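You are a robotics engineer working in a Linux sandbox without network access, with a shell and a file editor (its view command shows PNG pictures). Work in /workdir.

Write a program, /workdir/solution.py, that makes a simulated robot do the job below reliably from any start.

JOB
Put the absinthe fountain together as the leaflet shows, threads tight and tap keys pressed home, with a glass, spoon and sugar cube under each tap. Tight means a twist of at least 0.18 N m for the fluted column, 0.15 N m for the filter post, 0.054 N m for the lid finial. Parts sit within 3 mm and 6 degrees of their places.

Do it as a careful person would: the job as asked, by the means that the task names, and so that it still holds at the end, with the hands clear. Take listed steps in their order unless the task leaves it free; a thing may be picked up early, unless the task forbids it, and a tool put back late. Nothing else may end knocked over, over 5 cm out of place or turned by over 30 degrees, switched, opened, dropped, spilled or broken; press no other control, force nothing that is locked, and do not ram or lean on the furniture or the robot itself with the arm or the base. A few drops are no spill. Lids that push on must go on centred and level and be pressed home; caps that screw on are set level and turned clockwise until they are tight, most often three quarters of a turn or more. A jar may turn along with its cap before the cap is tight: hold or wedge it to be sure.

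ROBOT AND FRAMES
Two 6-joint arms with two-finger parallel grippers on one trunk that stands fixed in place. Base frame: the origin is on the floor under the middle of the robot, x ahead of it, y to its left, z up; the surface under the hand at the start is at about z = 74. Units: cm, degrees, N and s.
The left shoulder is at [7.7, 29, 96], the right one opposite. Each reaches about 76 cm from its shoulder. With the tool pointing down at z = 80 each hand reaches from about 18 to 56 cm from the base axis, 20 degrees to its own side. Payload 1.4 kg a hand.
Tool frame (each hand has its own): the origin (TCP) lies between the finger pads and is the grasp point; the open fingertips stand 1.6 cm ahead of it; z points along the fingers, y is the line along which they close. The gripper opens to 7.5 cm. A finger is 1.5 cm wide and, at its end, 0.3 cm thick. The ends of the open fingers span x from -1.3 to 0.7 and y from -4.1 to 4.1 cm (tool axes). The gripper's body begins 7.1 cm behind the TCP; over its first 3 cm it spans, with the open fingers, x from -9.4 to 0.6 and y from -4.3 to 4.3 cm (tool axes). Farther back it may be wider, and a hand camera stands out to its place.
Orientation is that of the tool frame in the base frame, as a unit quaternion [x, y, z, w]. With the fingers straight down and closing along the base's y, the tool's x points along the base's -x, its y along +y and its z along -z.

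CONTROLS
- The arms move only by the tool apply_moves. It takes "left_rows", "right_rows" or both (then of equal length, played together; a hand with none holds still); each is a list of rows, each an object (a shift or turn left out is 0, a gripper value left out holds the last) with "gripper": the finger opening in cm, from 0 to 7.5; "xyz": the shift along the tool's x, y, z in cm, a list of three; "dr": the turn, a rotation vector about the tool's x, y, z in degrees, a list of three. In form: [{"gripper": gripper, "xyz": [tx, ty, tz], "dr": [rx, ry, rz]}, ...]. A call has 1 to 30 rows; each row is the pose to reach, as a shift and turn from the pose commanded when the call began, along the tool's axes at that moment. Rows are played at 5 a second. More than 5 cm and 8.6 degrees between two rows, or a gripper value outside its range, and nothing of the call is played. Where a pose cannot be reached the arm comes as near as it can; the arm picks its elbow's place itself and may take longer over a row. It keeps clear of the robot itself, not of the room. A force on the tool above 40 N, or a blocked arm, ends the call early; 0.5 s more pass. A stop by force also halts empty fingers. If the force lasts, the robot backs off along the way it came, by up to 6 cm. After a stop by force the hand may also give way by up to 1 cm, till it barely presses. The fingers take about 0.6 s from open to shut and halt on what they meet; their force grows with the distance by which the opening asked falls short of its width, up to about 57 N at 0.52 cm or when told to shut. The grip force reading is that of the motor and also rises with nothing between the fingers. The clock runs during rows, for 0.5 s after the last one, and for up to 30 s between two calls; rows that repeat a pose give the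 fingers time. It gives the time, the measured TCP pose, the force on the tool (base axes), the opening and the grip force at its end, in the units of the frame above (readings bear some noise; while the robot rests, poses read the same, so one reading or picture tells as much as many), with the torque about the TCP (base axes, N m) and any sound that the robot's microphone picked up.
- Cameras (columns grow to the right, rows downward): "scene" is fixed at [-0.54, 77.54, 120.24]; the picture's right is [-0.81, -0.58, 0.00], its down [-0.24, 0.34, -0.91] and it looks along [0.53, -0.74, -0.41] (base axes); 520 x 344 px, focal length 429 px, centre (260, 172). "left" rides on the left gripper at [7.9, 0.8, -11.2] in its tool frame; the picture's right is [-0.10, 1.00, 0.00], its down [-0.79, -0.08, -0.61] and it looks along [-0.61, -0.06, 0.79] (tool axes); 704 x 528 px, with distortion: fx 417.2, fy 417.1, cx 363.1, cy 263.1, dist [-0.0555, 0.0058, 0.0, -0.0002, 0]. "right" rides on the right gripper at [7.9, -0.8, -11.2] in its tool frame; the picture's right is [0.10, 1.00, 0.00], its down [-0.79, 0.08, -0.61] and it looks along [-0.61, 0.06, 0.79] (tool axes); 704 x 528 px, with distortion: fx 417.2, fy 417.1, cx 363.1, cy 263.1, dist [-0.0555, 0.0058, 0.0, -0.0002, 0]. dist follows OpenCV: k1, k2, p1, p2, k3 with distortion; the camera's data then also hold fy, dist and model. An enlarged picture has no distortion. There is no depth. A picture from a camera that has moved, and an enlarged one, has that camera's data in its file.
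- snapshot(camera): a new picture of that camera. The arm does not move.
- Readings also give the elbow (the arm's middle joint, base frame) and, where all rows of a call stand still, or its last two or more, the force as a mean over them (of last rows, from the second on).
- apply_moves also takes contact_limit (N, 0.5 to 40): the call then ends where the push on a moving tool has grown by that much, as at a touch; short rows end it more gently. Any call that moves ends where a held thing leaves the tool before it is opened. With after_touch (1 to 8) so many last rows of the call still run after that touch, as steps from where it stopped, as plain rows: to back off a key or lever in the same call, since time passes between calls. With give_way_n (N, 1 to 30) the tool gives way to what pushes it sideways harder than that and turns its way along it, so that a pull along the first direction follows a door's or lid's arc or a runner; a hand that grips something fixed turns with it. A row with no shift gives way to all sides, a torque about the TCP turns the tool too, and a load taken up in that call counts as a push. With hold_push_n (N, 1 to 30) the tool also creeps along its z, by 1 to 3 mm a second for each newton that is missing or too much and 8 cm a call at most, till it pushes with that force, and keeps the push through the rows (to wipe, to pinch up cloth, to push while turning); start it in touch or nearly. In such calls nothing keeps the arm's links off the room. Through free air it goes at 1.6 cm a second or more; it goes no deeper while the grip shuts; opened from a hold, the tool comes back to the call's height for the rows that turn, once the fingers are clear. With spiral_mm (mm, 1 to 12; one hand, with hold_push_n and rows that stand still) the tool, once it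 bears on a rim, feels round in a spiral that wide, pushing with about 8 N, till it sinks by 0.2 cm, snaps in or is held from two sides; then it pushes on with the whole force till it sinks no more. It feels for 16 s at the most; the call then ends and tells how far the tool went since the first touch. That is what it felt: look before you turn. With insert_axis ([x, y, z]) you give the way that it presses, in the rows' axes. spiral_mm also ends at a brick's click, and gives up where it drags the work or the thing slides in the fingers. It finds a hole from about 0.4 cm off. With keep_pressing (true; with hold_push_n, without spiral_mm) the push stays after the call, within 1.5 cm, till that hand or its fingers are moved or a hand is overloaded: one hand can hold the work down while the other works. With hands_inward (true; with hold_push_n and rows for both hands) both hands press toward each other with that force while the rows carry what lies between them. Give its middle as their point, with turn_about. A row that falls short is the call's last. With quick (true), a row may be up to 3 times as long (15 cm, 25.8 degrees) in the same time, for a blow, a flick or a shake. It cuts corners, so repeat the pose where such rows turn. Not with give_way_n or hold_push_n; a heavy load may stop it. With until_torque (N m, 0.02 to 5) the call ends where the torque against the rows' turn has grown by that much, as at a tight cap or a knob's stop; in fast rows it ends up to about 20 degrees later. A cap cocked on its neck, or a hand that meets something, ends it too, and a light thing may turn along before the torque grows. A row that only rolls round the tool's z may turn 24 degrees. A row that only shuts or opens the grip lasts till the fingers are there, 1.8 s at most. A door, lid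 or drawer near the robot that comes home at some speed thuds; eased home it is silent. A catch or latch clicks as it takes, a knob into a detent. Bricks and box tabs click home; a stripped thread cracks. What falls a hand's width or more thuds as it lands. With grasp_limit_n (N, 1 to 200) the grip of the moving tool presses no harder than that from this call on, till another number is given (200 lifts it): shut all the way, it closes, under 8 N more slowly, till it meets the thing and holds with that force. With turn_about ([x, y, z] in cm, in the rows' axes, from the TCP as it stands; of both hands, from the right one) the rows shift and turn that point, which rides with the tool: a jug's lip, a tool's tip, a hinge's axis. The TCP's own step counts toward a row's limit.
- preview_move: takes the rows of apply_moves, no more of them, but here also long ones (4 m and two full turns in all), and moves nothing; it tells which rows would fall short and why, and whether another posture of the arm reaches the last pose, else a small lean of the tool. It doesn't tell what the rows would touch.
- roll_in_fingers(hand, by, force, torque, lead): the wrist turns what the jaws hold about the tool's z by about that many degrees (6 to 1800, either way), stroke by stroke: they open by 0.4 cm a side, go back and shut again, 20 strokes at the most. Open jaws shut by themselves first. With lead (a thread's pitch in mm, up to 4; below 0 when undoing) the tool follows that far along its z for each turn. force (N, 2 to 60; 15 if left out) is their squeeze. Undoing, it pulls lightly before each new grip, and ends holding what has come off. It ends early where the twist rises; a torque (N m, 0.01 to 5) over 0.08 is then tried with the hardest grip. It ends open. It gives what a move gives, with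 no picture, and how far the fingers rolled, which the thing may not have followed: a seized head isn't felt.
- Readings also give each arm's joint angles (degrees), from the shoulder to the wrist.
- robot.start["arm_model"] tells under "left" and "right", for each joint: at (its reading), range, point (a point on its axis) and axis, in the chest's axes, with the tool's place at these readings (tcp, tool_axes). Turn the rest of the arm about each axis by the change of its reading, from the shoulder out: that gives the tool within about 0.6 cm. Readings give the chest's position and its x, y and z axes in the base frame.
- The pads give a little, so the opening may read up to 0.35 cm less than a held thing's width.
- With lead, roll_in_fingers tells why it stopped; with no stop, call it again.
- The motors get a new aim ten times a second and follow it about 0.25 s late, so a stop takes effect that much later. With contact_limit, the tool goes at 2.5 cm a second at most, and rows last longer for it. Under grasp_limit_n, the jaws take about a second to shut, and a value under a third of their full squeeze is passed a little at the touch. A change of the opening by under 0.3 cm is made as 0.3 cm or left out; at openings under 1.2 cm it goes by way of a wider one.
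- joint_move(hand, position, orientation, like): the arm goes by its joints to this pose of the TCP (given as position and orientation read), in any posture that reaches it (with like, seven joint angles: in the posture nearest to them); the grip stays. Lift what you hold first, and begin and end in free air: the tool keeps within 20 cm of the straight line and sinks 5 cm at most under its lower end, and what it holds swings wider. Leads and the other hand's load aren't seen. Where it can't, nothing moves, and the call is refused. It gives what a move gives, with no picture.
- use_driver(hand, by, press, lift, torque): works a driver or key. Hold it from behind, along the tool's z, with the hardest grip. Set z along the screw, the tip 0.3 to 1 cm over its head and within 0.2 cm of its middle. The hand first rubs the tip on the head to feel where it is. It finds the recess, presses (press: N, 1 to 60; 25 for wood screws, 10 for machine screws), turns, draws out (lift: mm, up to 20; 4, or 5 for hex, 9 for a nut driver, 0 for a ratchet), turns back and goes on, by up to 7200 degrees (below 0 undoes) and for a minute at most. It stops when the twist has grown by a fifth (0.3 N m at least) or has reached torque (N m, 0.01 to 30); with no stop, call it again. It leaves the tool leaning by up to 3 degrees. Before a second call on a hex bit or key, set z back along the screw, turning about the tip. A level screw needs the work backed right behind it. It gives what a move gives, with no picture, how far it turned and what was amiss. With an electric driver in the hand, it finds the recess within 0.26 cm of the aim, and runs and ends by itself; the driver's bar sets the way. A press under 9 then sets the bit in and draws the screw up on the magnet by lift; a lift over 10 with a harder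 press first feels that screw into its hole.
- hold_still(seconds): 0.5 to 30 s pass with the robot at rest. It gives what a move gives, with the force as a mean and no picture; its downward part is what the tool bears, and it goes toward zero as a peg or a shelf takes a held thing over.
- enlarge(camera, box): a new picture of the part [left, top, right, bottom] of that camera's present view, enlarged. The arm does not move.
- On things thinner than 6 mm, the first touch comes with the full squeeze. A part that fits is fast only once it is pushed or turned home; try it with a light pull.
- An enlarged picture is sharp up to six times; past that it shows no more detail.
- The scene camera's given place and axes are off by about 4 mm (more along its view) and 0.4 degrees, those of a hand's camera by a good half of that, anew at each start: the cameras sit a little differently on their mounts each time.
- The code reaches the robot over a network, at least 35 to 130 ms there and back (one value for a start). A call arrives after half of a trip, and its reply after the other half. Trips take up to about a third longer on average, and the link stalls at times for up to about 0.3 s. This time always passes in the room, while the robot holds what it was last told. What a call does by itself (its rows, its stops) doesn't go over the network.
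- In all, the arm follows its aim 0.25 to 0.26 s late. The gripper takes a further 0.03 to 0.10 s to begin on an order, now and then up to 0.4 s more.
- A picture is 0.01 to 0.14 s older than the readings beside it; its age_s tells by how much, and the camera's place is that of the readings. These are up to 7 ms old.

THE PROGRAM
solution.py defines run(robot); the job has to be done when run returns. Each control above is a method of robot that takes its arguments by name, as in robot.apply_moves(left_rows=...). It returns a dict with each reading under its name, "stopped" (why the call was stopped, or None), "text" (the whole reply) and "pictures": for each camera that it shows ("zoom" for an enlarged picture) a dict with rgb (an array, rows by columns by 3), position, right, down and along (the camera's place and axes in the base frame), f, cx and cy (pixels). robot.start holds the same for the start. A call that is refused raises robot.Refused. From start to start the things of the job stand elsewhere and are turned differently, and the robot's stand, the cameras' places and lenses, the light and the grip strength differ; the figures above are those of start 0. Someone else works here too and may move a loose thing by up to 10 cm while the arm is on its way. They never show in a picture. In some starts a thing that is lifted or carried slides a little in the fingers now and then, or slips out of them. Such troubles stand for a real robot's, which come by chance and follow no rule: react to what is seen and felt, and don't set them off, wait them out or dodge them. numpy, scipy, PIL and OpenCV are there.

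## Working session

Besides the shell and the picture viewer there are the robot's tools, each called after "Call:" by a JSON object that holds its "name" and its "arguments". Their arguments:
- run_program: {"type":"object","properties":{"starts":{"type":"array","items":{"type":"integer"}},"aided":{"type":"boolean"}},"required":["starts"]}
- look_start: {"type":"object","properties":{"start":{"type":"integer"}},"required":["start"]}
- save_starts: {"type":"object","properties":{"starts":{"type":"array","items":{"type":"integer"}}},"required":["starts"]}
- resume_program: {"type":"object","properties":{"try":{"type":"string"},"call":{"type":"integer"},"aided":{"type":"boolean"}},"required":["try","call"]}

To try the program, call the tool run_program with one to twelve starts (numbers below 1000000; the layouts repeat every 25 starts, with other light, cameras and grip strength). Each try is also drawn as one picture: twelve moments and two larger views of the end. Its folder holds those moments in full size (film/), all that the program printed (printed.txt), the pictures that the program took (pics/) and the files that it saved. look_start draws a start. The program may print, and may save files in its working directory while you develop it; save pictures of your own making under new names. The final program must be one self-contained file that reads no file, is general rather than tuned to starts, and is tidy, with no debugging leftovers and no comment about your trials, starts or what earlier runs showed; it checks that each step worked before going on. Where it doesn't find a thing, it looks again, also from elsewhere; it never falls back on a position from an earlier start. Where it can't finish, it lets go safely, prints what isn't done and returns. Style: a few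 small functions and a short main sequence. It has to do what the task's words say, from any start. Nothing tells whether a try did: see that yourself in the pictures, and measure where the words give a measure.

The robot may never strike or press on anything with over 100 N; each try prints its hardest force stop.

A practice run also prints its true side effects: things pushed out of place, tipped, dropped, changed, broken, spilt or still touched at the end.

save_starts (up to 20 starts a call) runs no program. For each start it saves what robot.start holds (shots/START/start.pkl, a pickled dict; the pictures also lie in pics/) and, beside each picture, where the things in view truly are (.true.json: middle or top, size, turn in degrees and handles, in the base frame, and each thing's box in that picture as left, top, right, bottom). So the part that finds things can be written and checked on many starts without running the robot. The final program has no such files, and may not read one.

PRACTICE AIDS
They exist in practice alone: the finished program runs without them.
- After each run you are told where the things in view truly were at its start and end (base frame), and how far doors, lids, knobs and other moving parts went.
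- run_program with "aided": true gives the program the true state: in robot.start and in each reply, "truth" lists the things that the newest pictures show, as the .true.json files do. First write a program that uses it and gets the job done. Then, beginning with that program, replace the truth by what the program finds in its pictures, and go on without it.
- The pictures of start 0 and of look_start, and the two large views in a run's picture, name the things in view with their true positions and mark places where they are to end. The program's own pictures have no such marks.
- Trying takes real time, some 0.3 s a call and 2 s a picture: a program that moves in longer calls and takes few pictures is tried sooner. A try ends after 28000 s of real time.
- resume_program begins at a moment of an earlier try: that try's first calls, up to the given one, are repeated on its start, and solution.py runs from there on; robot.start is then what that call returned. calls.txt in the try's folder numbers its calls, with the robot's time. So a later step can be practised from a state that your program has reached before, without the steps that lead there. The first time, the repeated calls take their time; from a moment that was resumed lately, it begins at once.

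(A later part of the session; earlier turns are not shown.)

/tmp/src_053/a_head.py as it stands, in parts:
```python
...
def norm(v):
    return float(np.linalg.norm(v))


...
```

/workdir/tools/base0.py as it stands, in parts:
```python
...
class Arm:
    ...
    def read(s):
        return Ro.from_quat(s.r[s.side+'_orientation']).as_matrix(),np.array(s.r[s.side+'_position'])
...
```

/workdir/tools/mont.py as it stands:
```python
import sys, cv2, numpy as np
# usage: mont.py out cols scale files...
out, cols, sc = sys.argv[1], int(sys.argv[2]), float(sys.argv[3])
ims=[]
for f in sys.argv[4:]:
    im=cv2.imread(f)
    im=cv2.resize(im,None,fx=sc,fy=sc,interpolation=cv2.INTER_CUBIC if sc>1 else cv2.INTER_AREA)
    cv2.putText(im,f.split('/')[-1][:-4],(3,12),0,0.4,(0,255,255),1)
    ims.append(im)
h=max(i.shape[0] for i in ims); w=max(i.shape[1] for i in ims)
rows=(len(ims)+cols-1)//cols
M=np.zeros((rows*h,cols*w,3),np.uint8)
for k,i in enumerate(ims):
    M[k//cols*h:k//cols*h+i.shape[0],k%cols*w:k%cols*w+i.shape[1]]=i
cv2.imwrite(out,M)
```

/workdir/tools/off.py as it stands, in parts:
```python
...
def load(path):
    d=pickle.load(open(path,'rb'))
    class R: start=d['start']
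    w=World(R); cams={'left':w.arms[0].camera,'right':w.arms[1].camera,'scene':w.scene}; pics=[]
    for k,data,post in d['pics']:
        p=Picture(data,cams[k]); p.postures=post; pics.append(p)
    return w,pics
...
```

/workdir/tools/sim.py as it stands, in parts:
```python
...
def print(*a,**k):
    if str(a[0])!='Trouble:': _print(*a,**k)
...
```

View /workdir/tmp/m1.png

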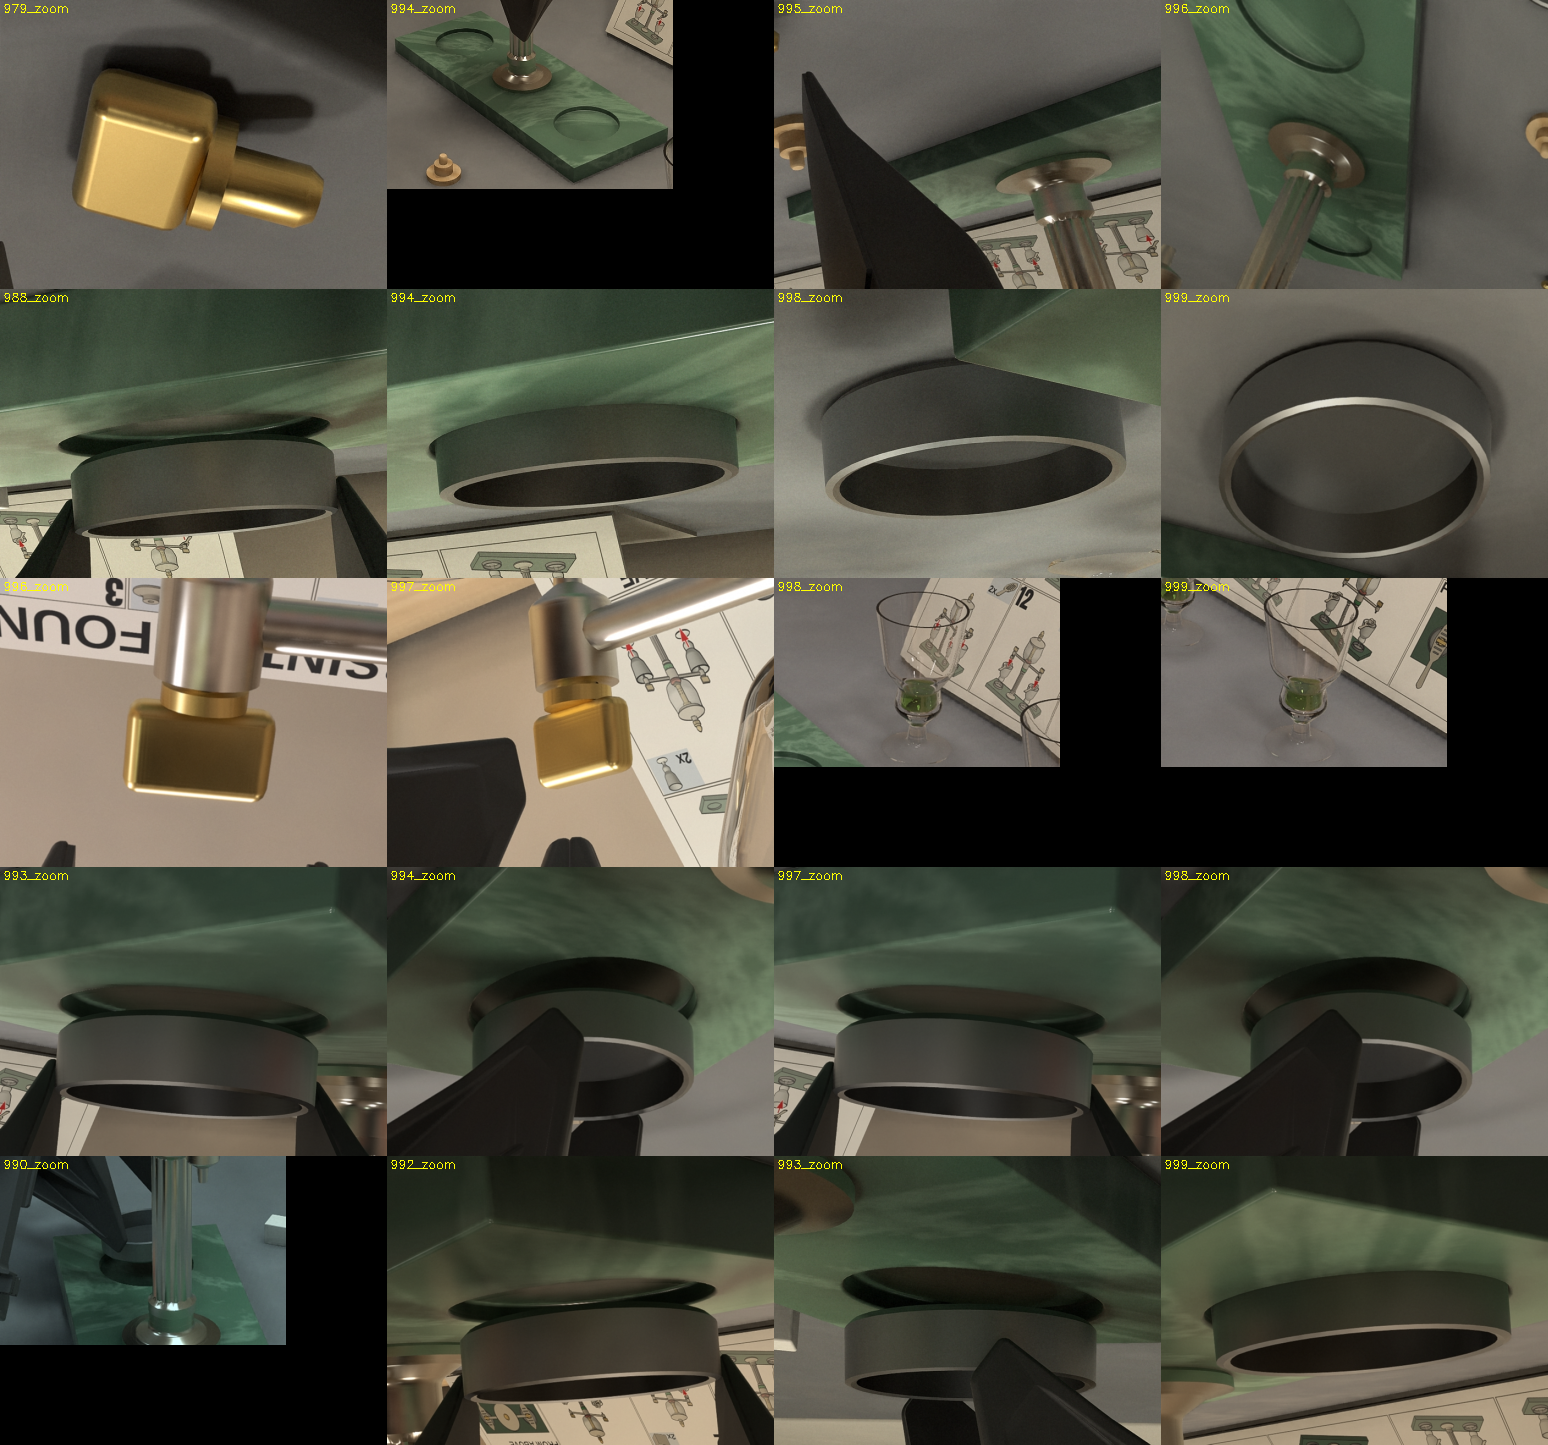

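View /workdir/tmp/m2.png

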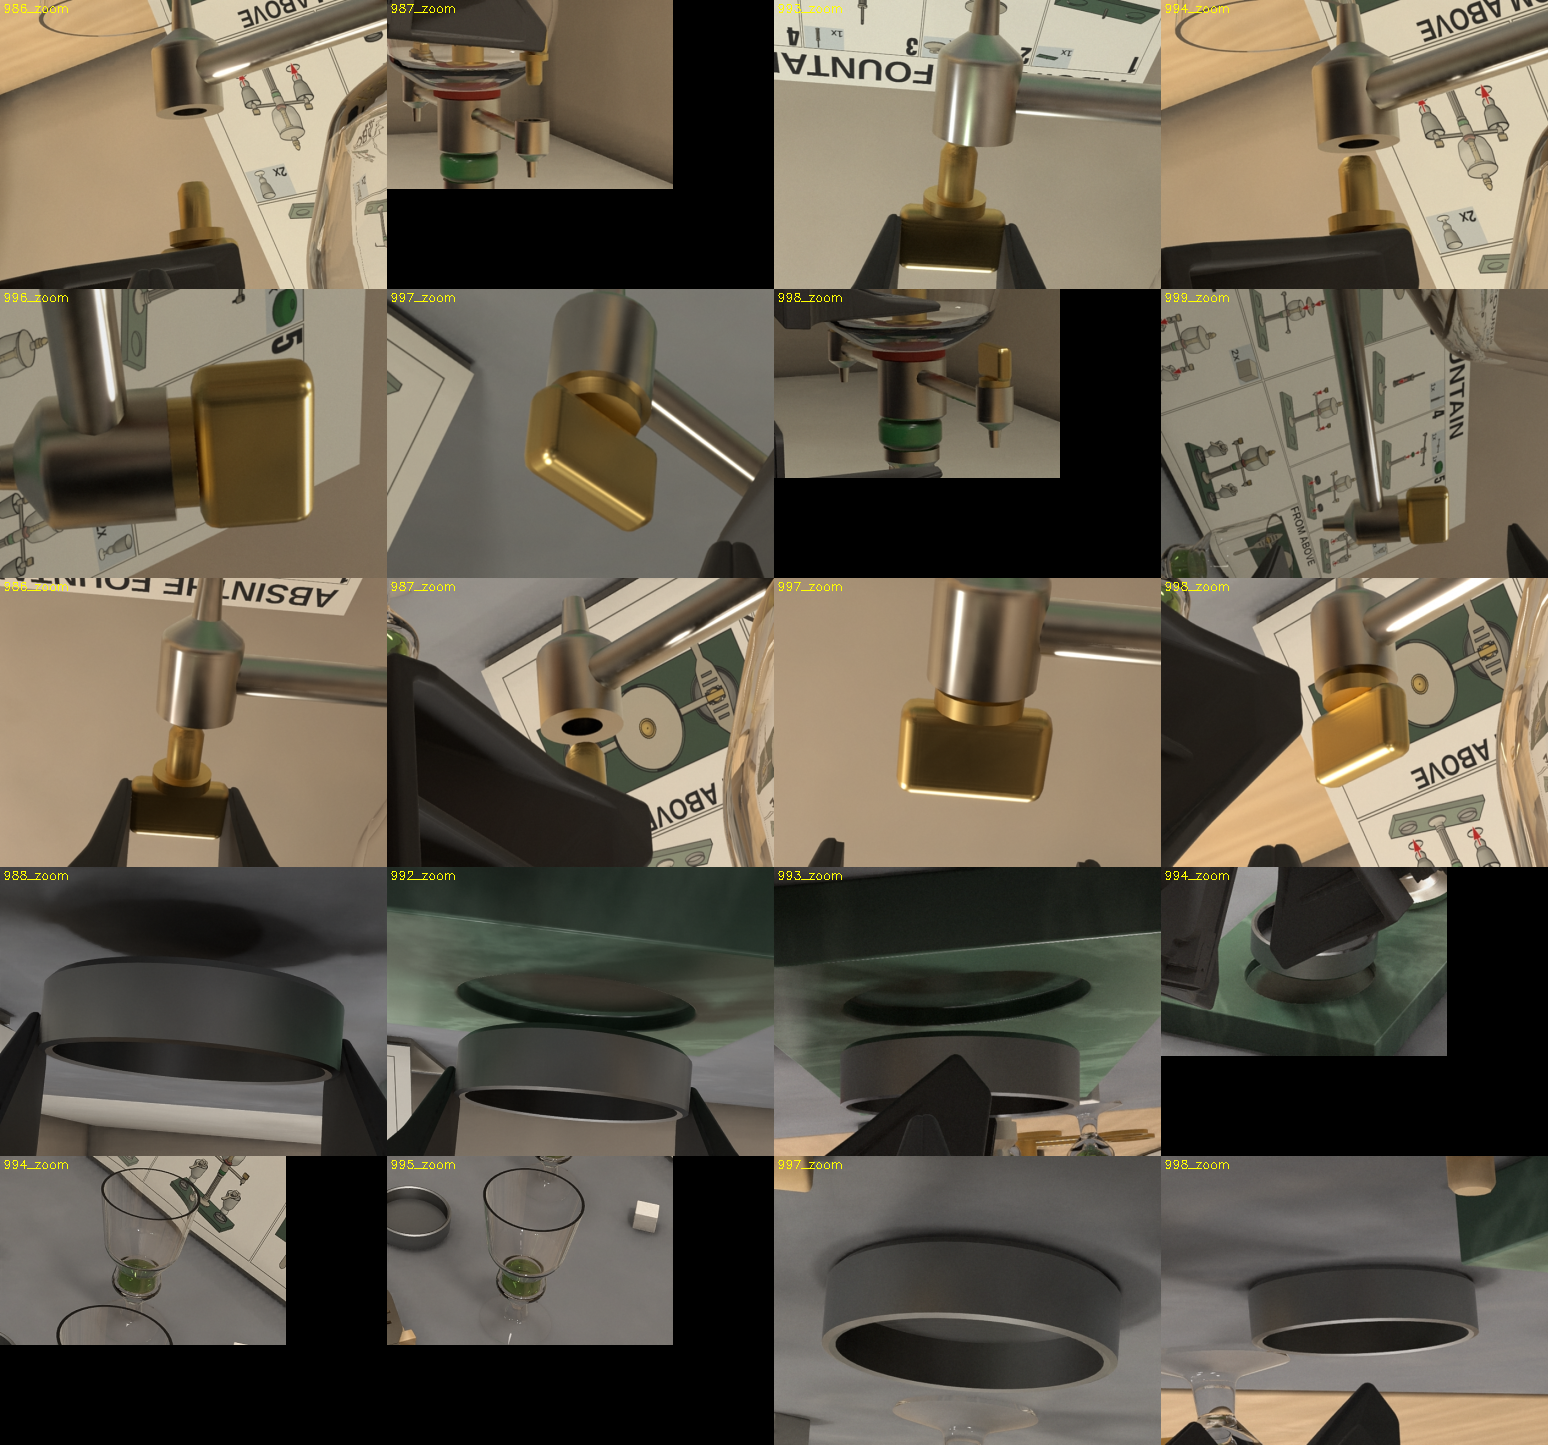

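```bash
cd /workdir; last(){ ls runs/053_start$1/pics/*.png | sort -V | tail -$2; }; for s in 111 112 113 114 115; do last $s 4; done > tmp/l1; for s in 116 117 118 119 120; do last $s 4; done > tmp/l2; head -8 tmp/l1; python3 tools/mont.py tmp/m1.png 4 0.55 $(cat tmp/l1); python3 tools/mont.py tmp/m2.png 4 0.55 $(cat tmp/l2)
```

```text
runs/053_start111/pics/1443_zoom.png
runs/053_start111/pics/1446_zoom.png
runs/053_start111/pics/1449_zoom.png
runs/053_start111/pics/1452_zoom.png
runs/053_start112/pics/1540_zoom.png
runs/053_start112/pics/1542_zoom.png
runs/053_start112/pics/1545_zoom.png
runs/053_start112/pics/1547_zoom.png
```

View /workdir/tmp/m1.png

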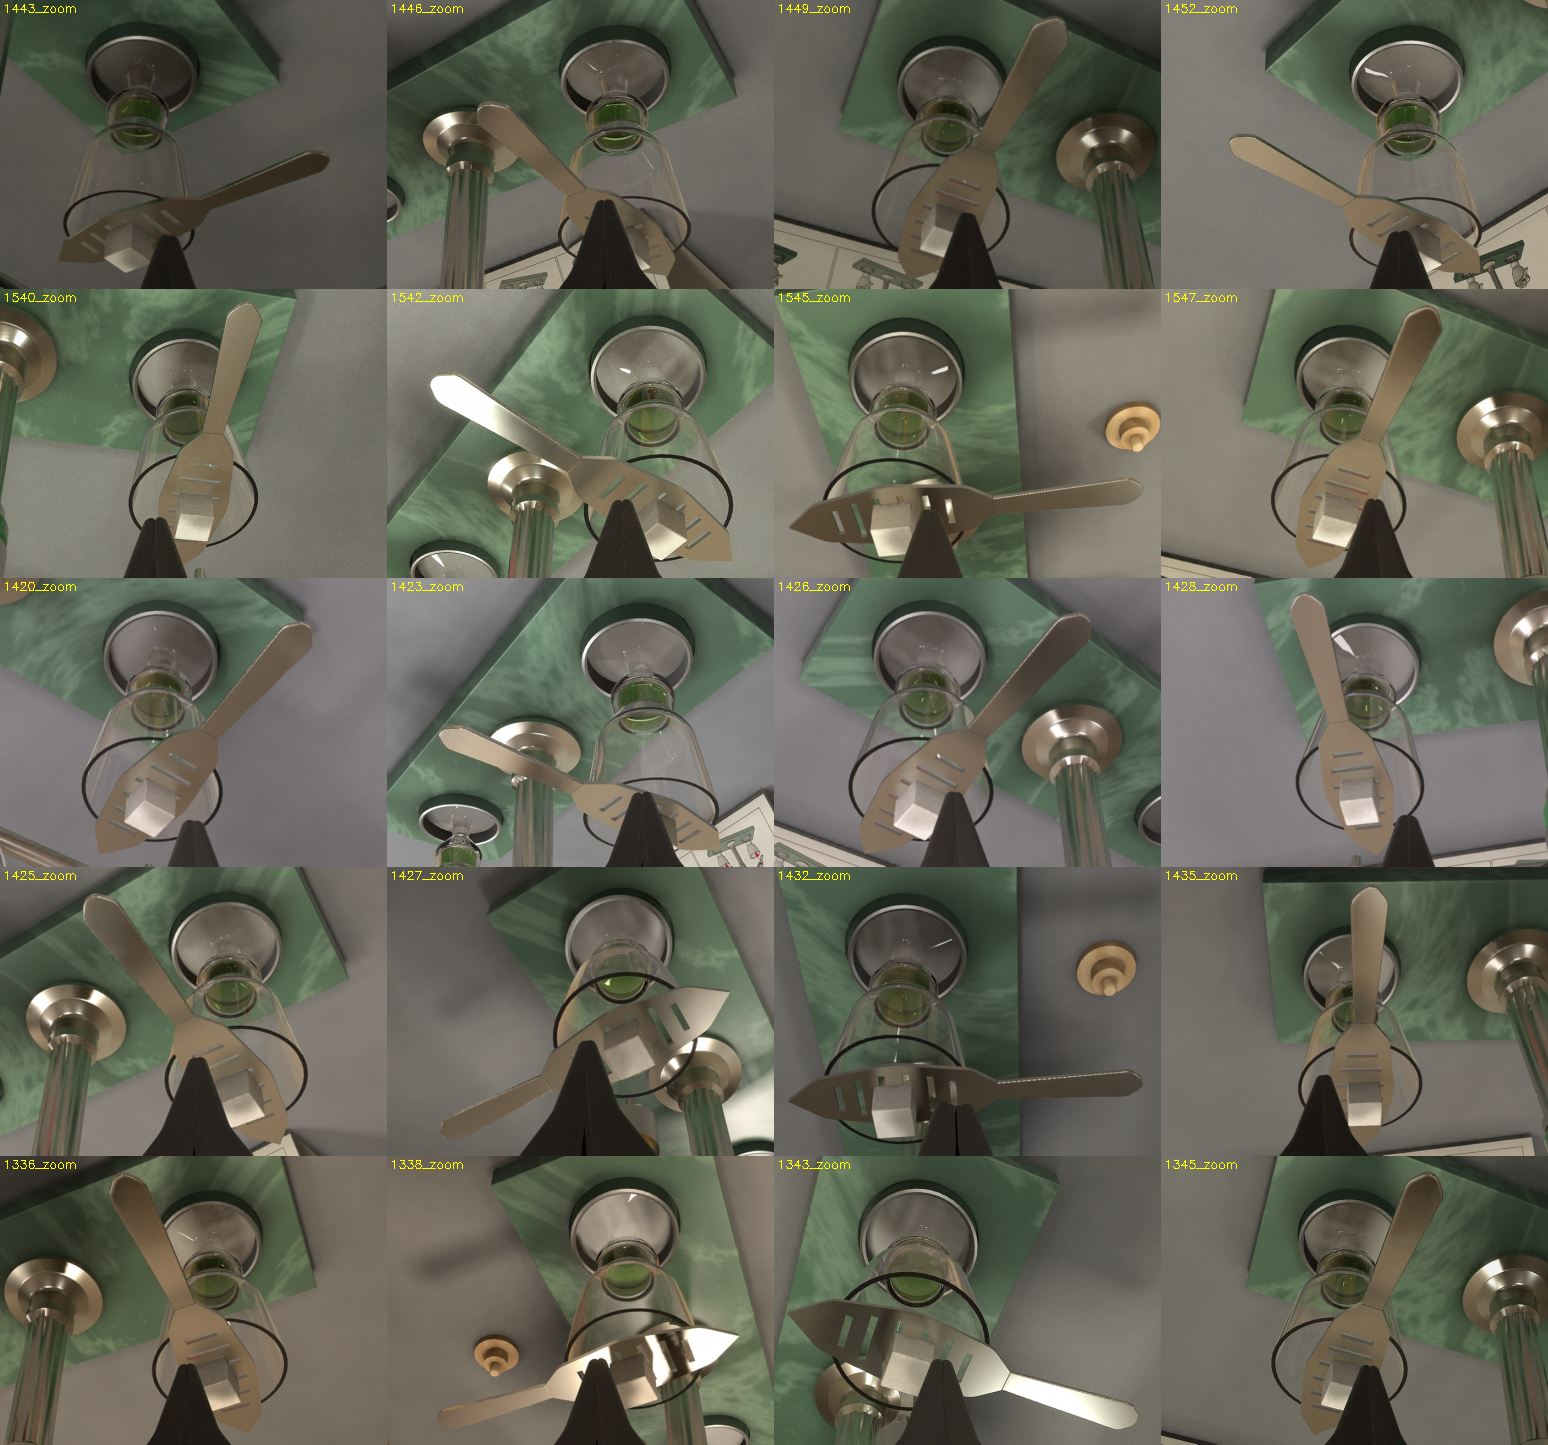

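View /workdir/tmp/m2.png

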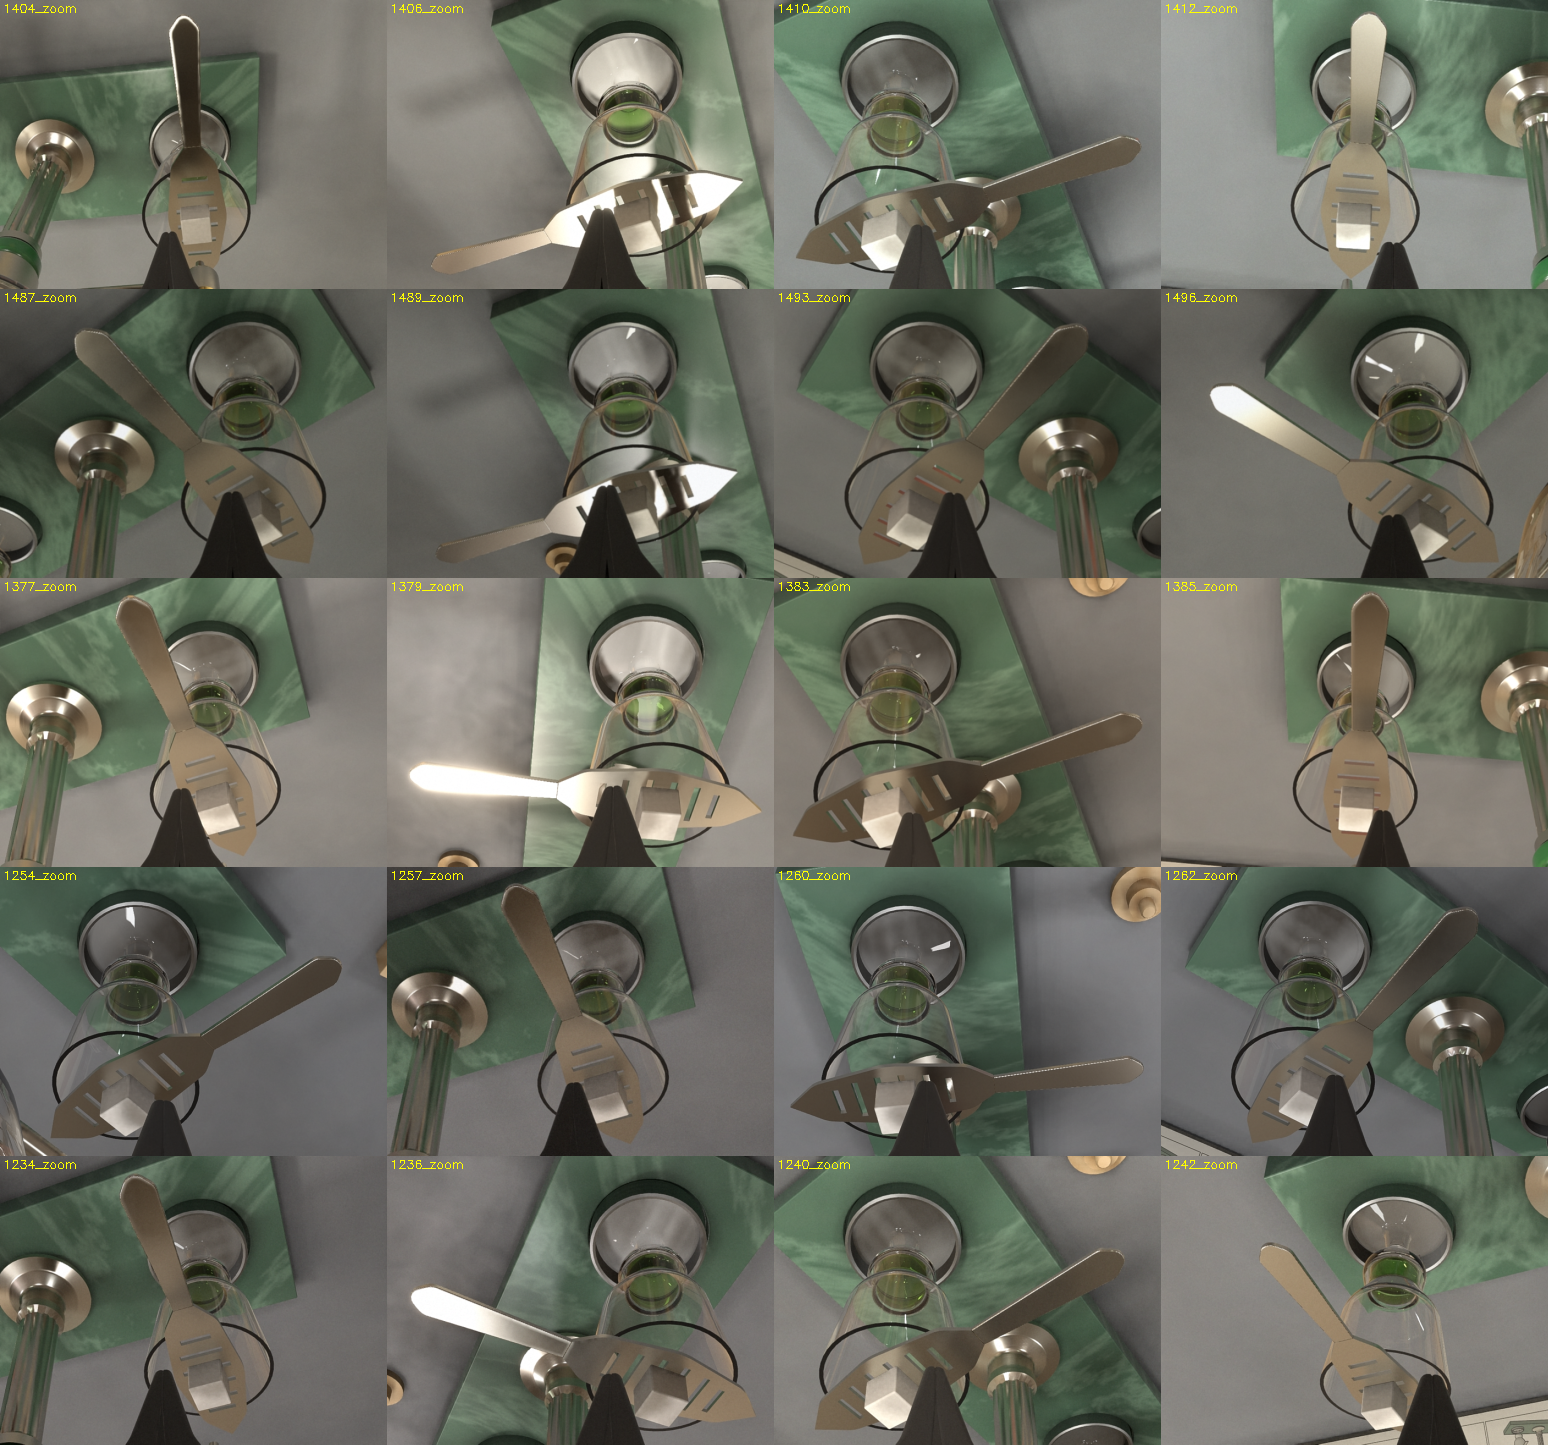

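```bash
cd /workdir; export OMP_NUM_THREADS=1 OPENBLAS_NUM_THREADS=1; (timeout 900 python3 tools/sim.py 0 1 2 3 4 5 > tmp/o1 2>&1 &); (timeout 900 python3 tools/sim.py 6 7 9 10 23 24 > tmp/o2 2>&1 &)
ls -l --time-style=full-iso runs/053_start*/film.png | awk '{print $7,$9}'
cat > tmp/t10.py <<'EOF'
import json,glob,numpy as np
P={111:(59.4,-3.7,-94.5),112:(49,7,-90),113:(56.5,-13.7,-90),114:(41.4,6.9,-95),115:(43.3,-7.3,-89),116:(44.8,4.6,-90),117:(44,2,-90),118:(48.9,2,-90),119:(44,-8,-90),120:(52.5,-7,-92)}
import sys
for s,(x,y,a) in P.items():
    u=np.array([np.cos(np.radians(a)),np.sin(np.radians(a)),0])
    fs=sorted(glob.glob(f'runs/053_start{s}/pics/*_zoom.json'),key=lambda f:int(f.split('/')[-1].split('_')[0]))
    ds=[json.load(open(f)) for f in fs]
    for p,n in ((np.array([x,y,107.]),2),(np.array([x,y,93.5])-10*u,1),(np.array([x,y,93.5])+10*u,1)):
        hit=[]
        for f,d in zip(fs,ds):
            v=p-d['position']; z=v@d['along']
            px=np.array([v@d['right'],v@d['down']])/z*d['f']+(d['cx'],d['cy'])
            if 5<z<50 and d['f']/z>50 and abs(px[0]-352)<260 and abs(px[1]-264)<220: hit.append(f[:-4]+'png')
        print(*hit[-n:],sep='\n')
EOF
python3 tmp/t10.py > tmp/l; wc -l tmp/l; python3 tools/mont.py tmp/m1.png 4 0.5 $(head -20 tmp/l); python3 tools/mont.py tmp/m2.png 4 0.5 $(tail -20 tmp/l)
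```

```text
00:00:00.000000000 runs/053_start111/film.png
00:00:00.000000000 runs/053_start112/film.png
00:00:00.000000000 runs/053_start113/film.png
00:00:00.000000000 runs/053_start114/film.png
00:00:00.000000000 runs/053_start115/film.png
00:00:00.000000000 runs/053_start116/film.png
00:00:00.000000000 runs/053_start117/film.png
00:00:00.000000000 runs/053_start118/film.png
00:00:00.000000000 runs/053_start119/film.png
00:00:00.000000000 runs/053_start120/film.png
40 tmp/l
```

View /workdir/tmp/m1.png

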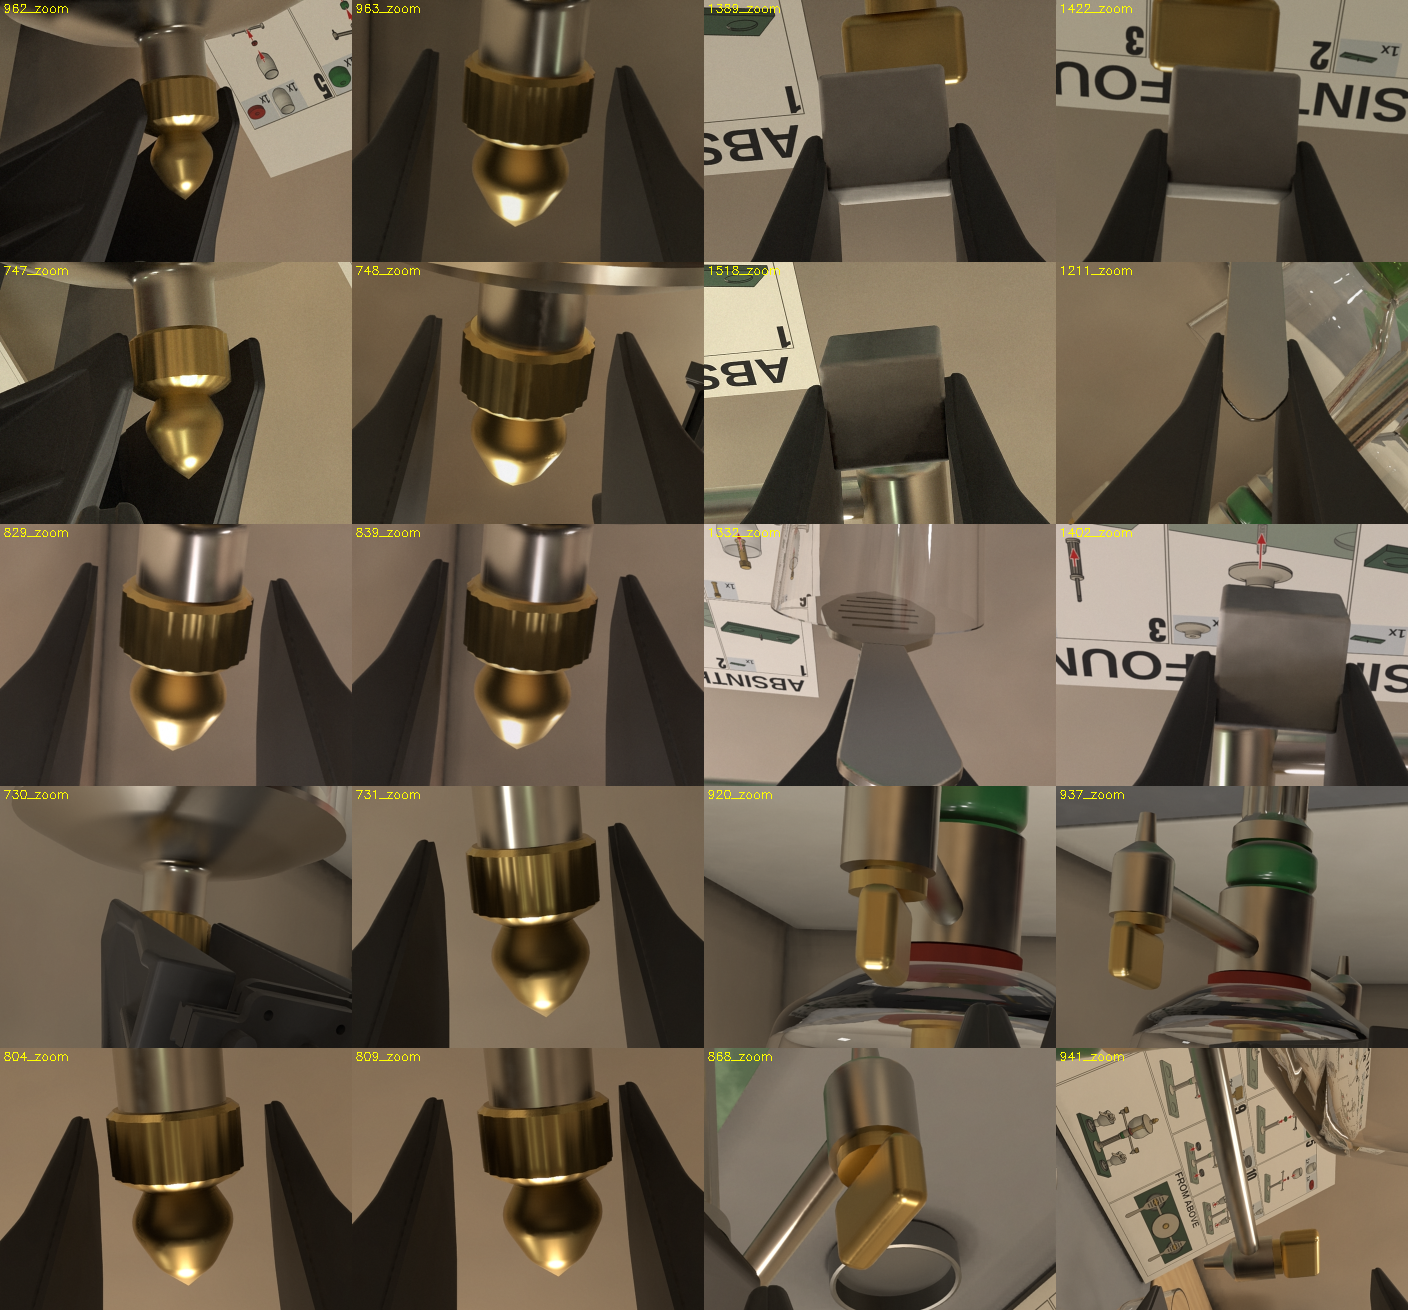

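View /workdir/tmp/m2.png

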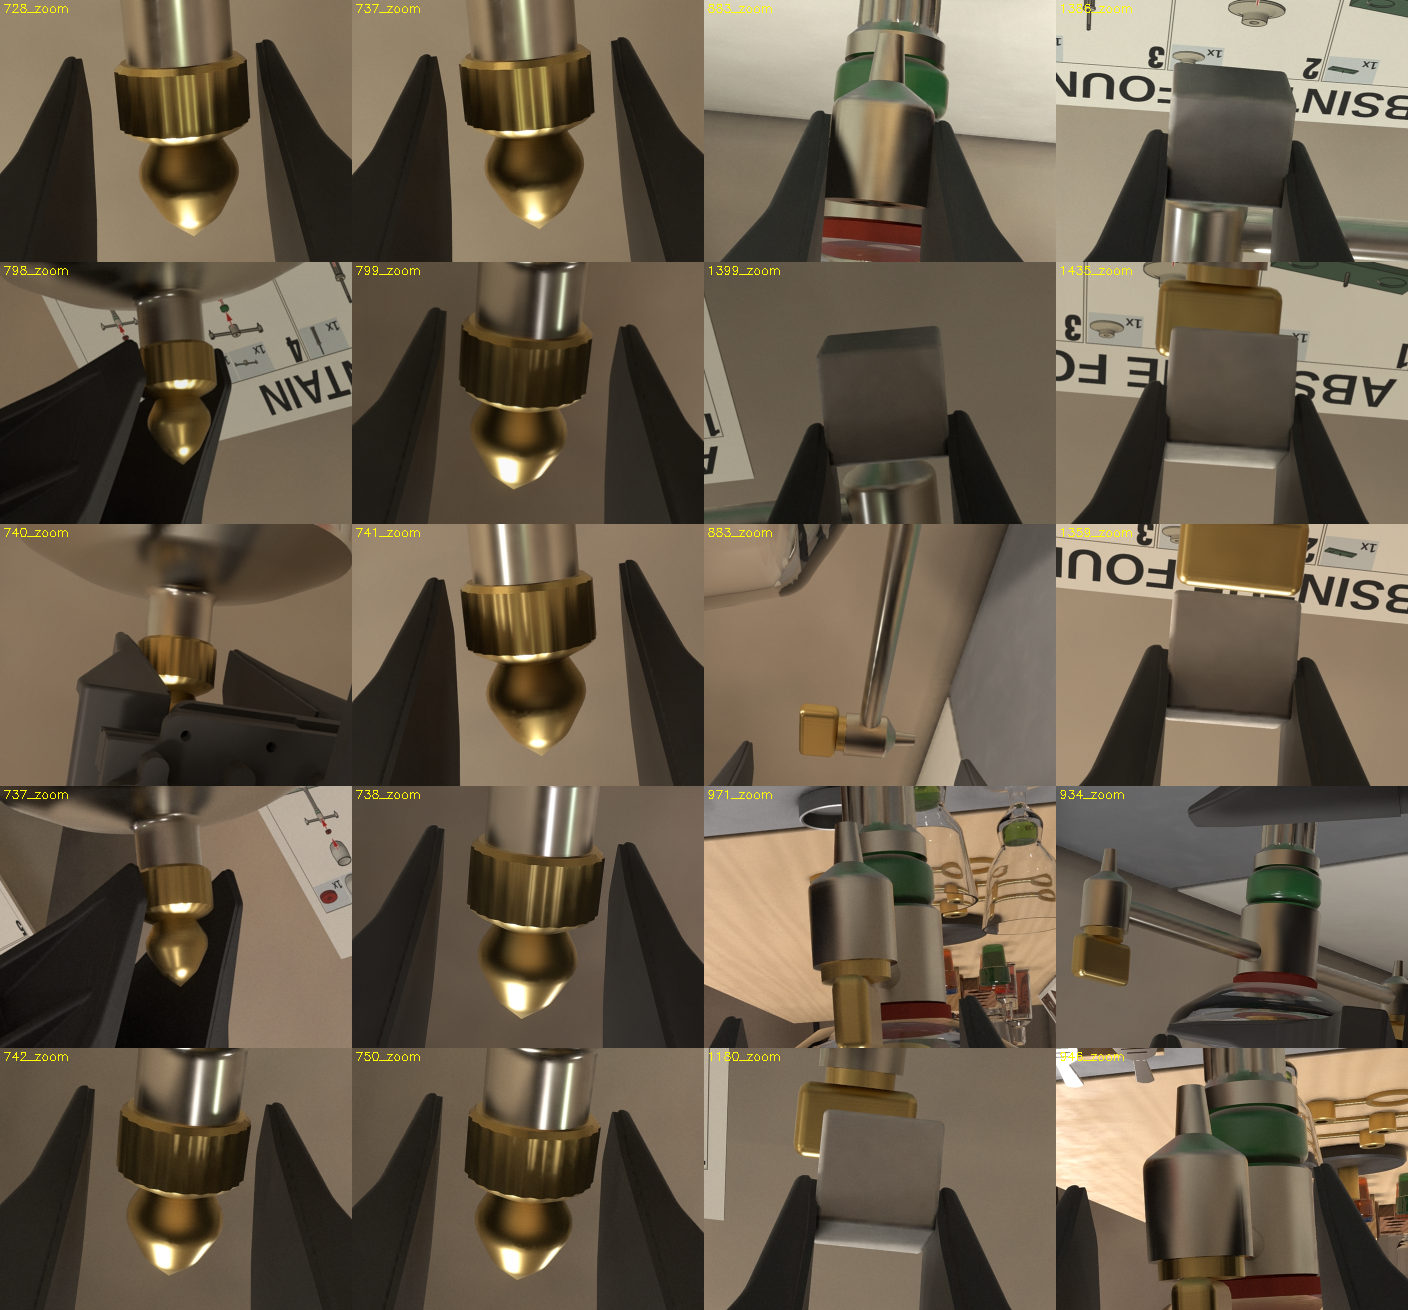

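```bash
cd /workdir; cat > tmp/t10.py <<'EOF'
import json,glob,numpy as np
P={111:(59.4,-3.7,-94.5),112:(49,7,-90),113:(56.5,-13.7,-90),114:(41.4,6.9,-95),115:(43.3,-7.3,-89),116:(44.8,4.6,-90),117:(44,2,-90),118:(48.9,2,-90),119:(44,-8,-90),120:(52.5,-7,-92)}
for s,(x,y,a) in P.items():
    u=np.array([np.cos(np.radians(a)),np.sin(np.radians(a)),0])
    fs=sorted(glob.glob(f'runs/053_start{s}/pics/*_zoom.json'),key=lambda f:int(f.split('/')[-1].split('_')[0]))
    ds=[json.load(open(f)) for f in fs]
    hand=[np.linalg.norm(np.array(d['position'])-(x,y,90))<60 for d in ds]
    # the pinch holds the hand rolled by 90 degrees: its camera's right is near vertical
    for p in (np.array([x,y,93.5])-10*u,np.array([x,y,93.5])+10*u):
        hit=[i for i,d in enumerate(ds) if hand[i] and abs(d['right'][2])>.8 and np.linalg.norm(p-d['position'])<19 and d['f']/np.linalg.norm(p-d['position'])>60]
        print(fs[hit[-1]][:-4]+'png')
EOF
python3 tmp/t10.py > tmp/l; wc -l tmp/l; python3 tools/mont.py tmp/m1.png 4 0.5 $(cat tmp/l)
```

```text
20 tmp/l
```

View /workdir/tmp/m1.png

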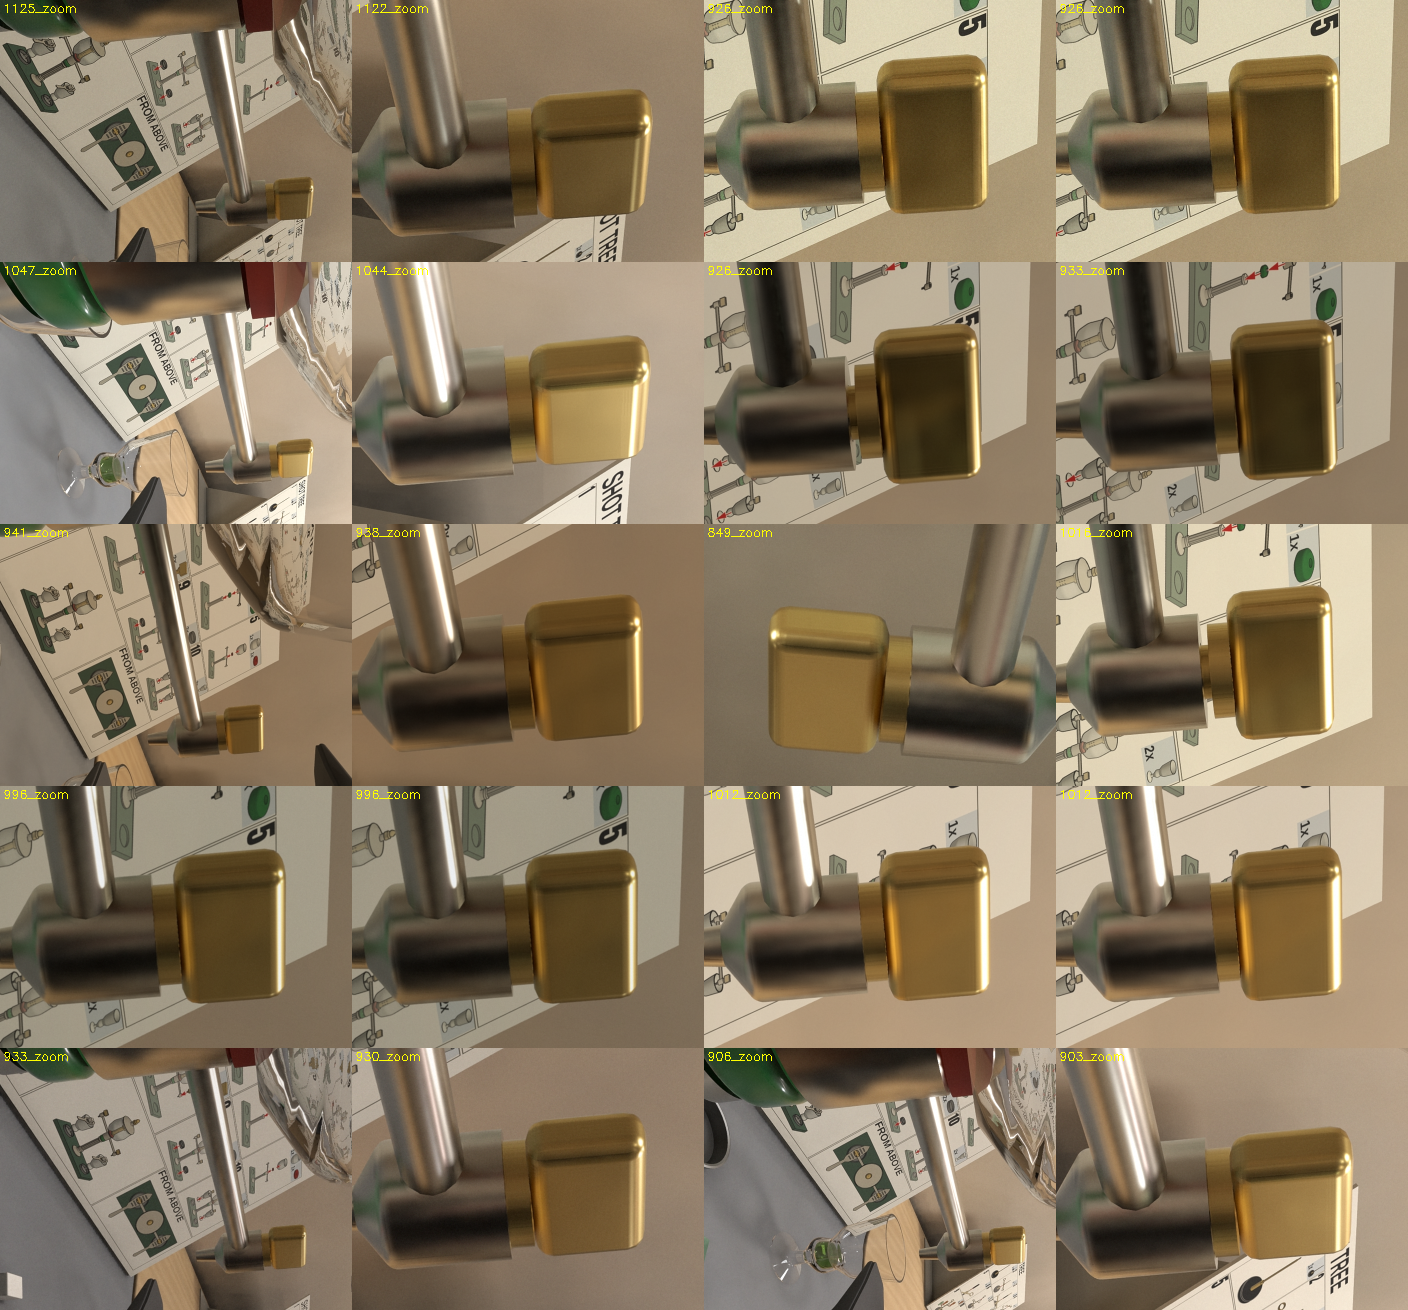

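```bash
cd /workdir; python3 - <<'EOF'
s=open('tmp/t10.py').read()
a=s.index('        hit=['); 
s=s[:a]+'''        def off(d):
            v=p-d['position']; z=v@d['along']
            px=np.array([v@d['right'],v@d['down']])/z*d['f']+(d['cx'],d['cy'])
            return np.linalg.norm(px-(352,264))*z/d['f'] if z>0 else 99
        hit=[i for i,d in enumerate(ds) if hand[i] and abs(d['right'][2])>.8 and np.linalg.norm(p-d['position'])<26 and off(d)<3]
        print(fs[hit[-1]][:-4]+'png')
'''
open('tmp/t10.py','w').write(s)
EOF
python3 tmp/t10.py > tmp/l; wc -l tmp/l; python3 tools/mont.py tmp/m1.png 4 0.5 $(cat tmp/l); cat tmp/o1 tmp/o2
```

```text
20 tmp/l
```

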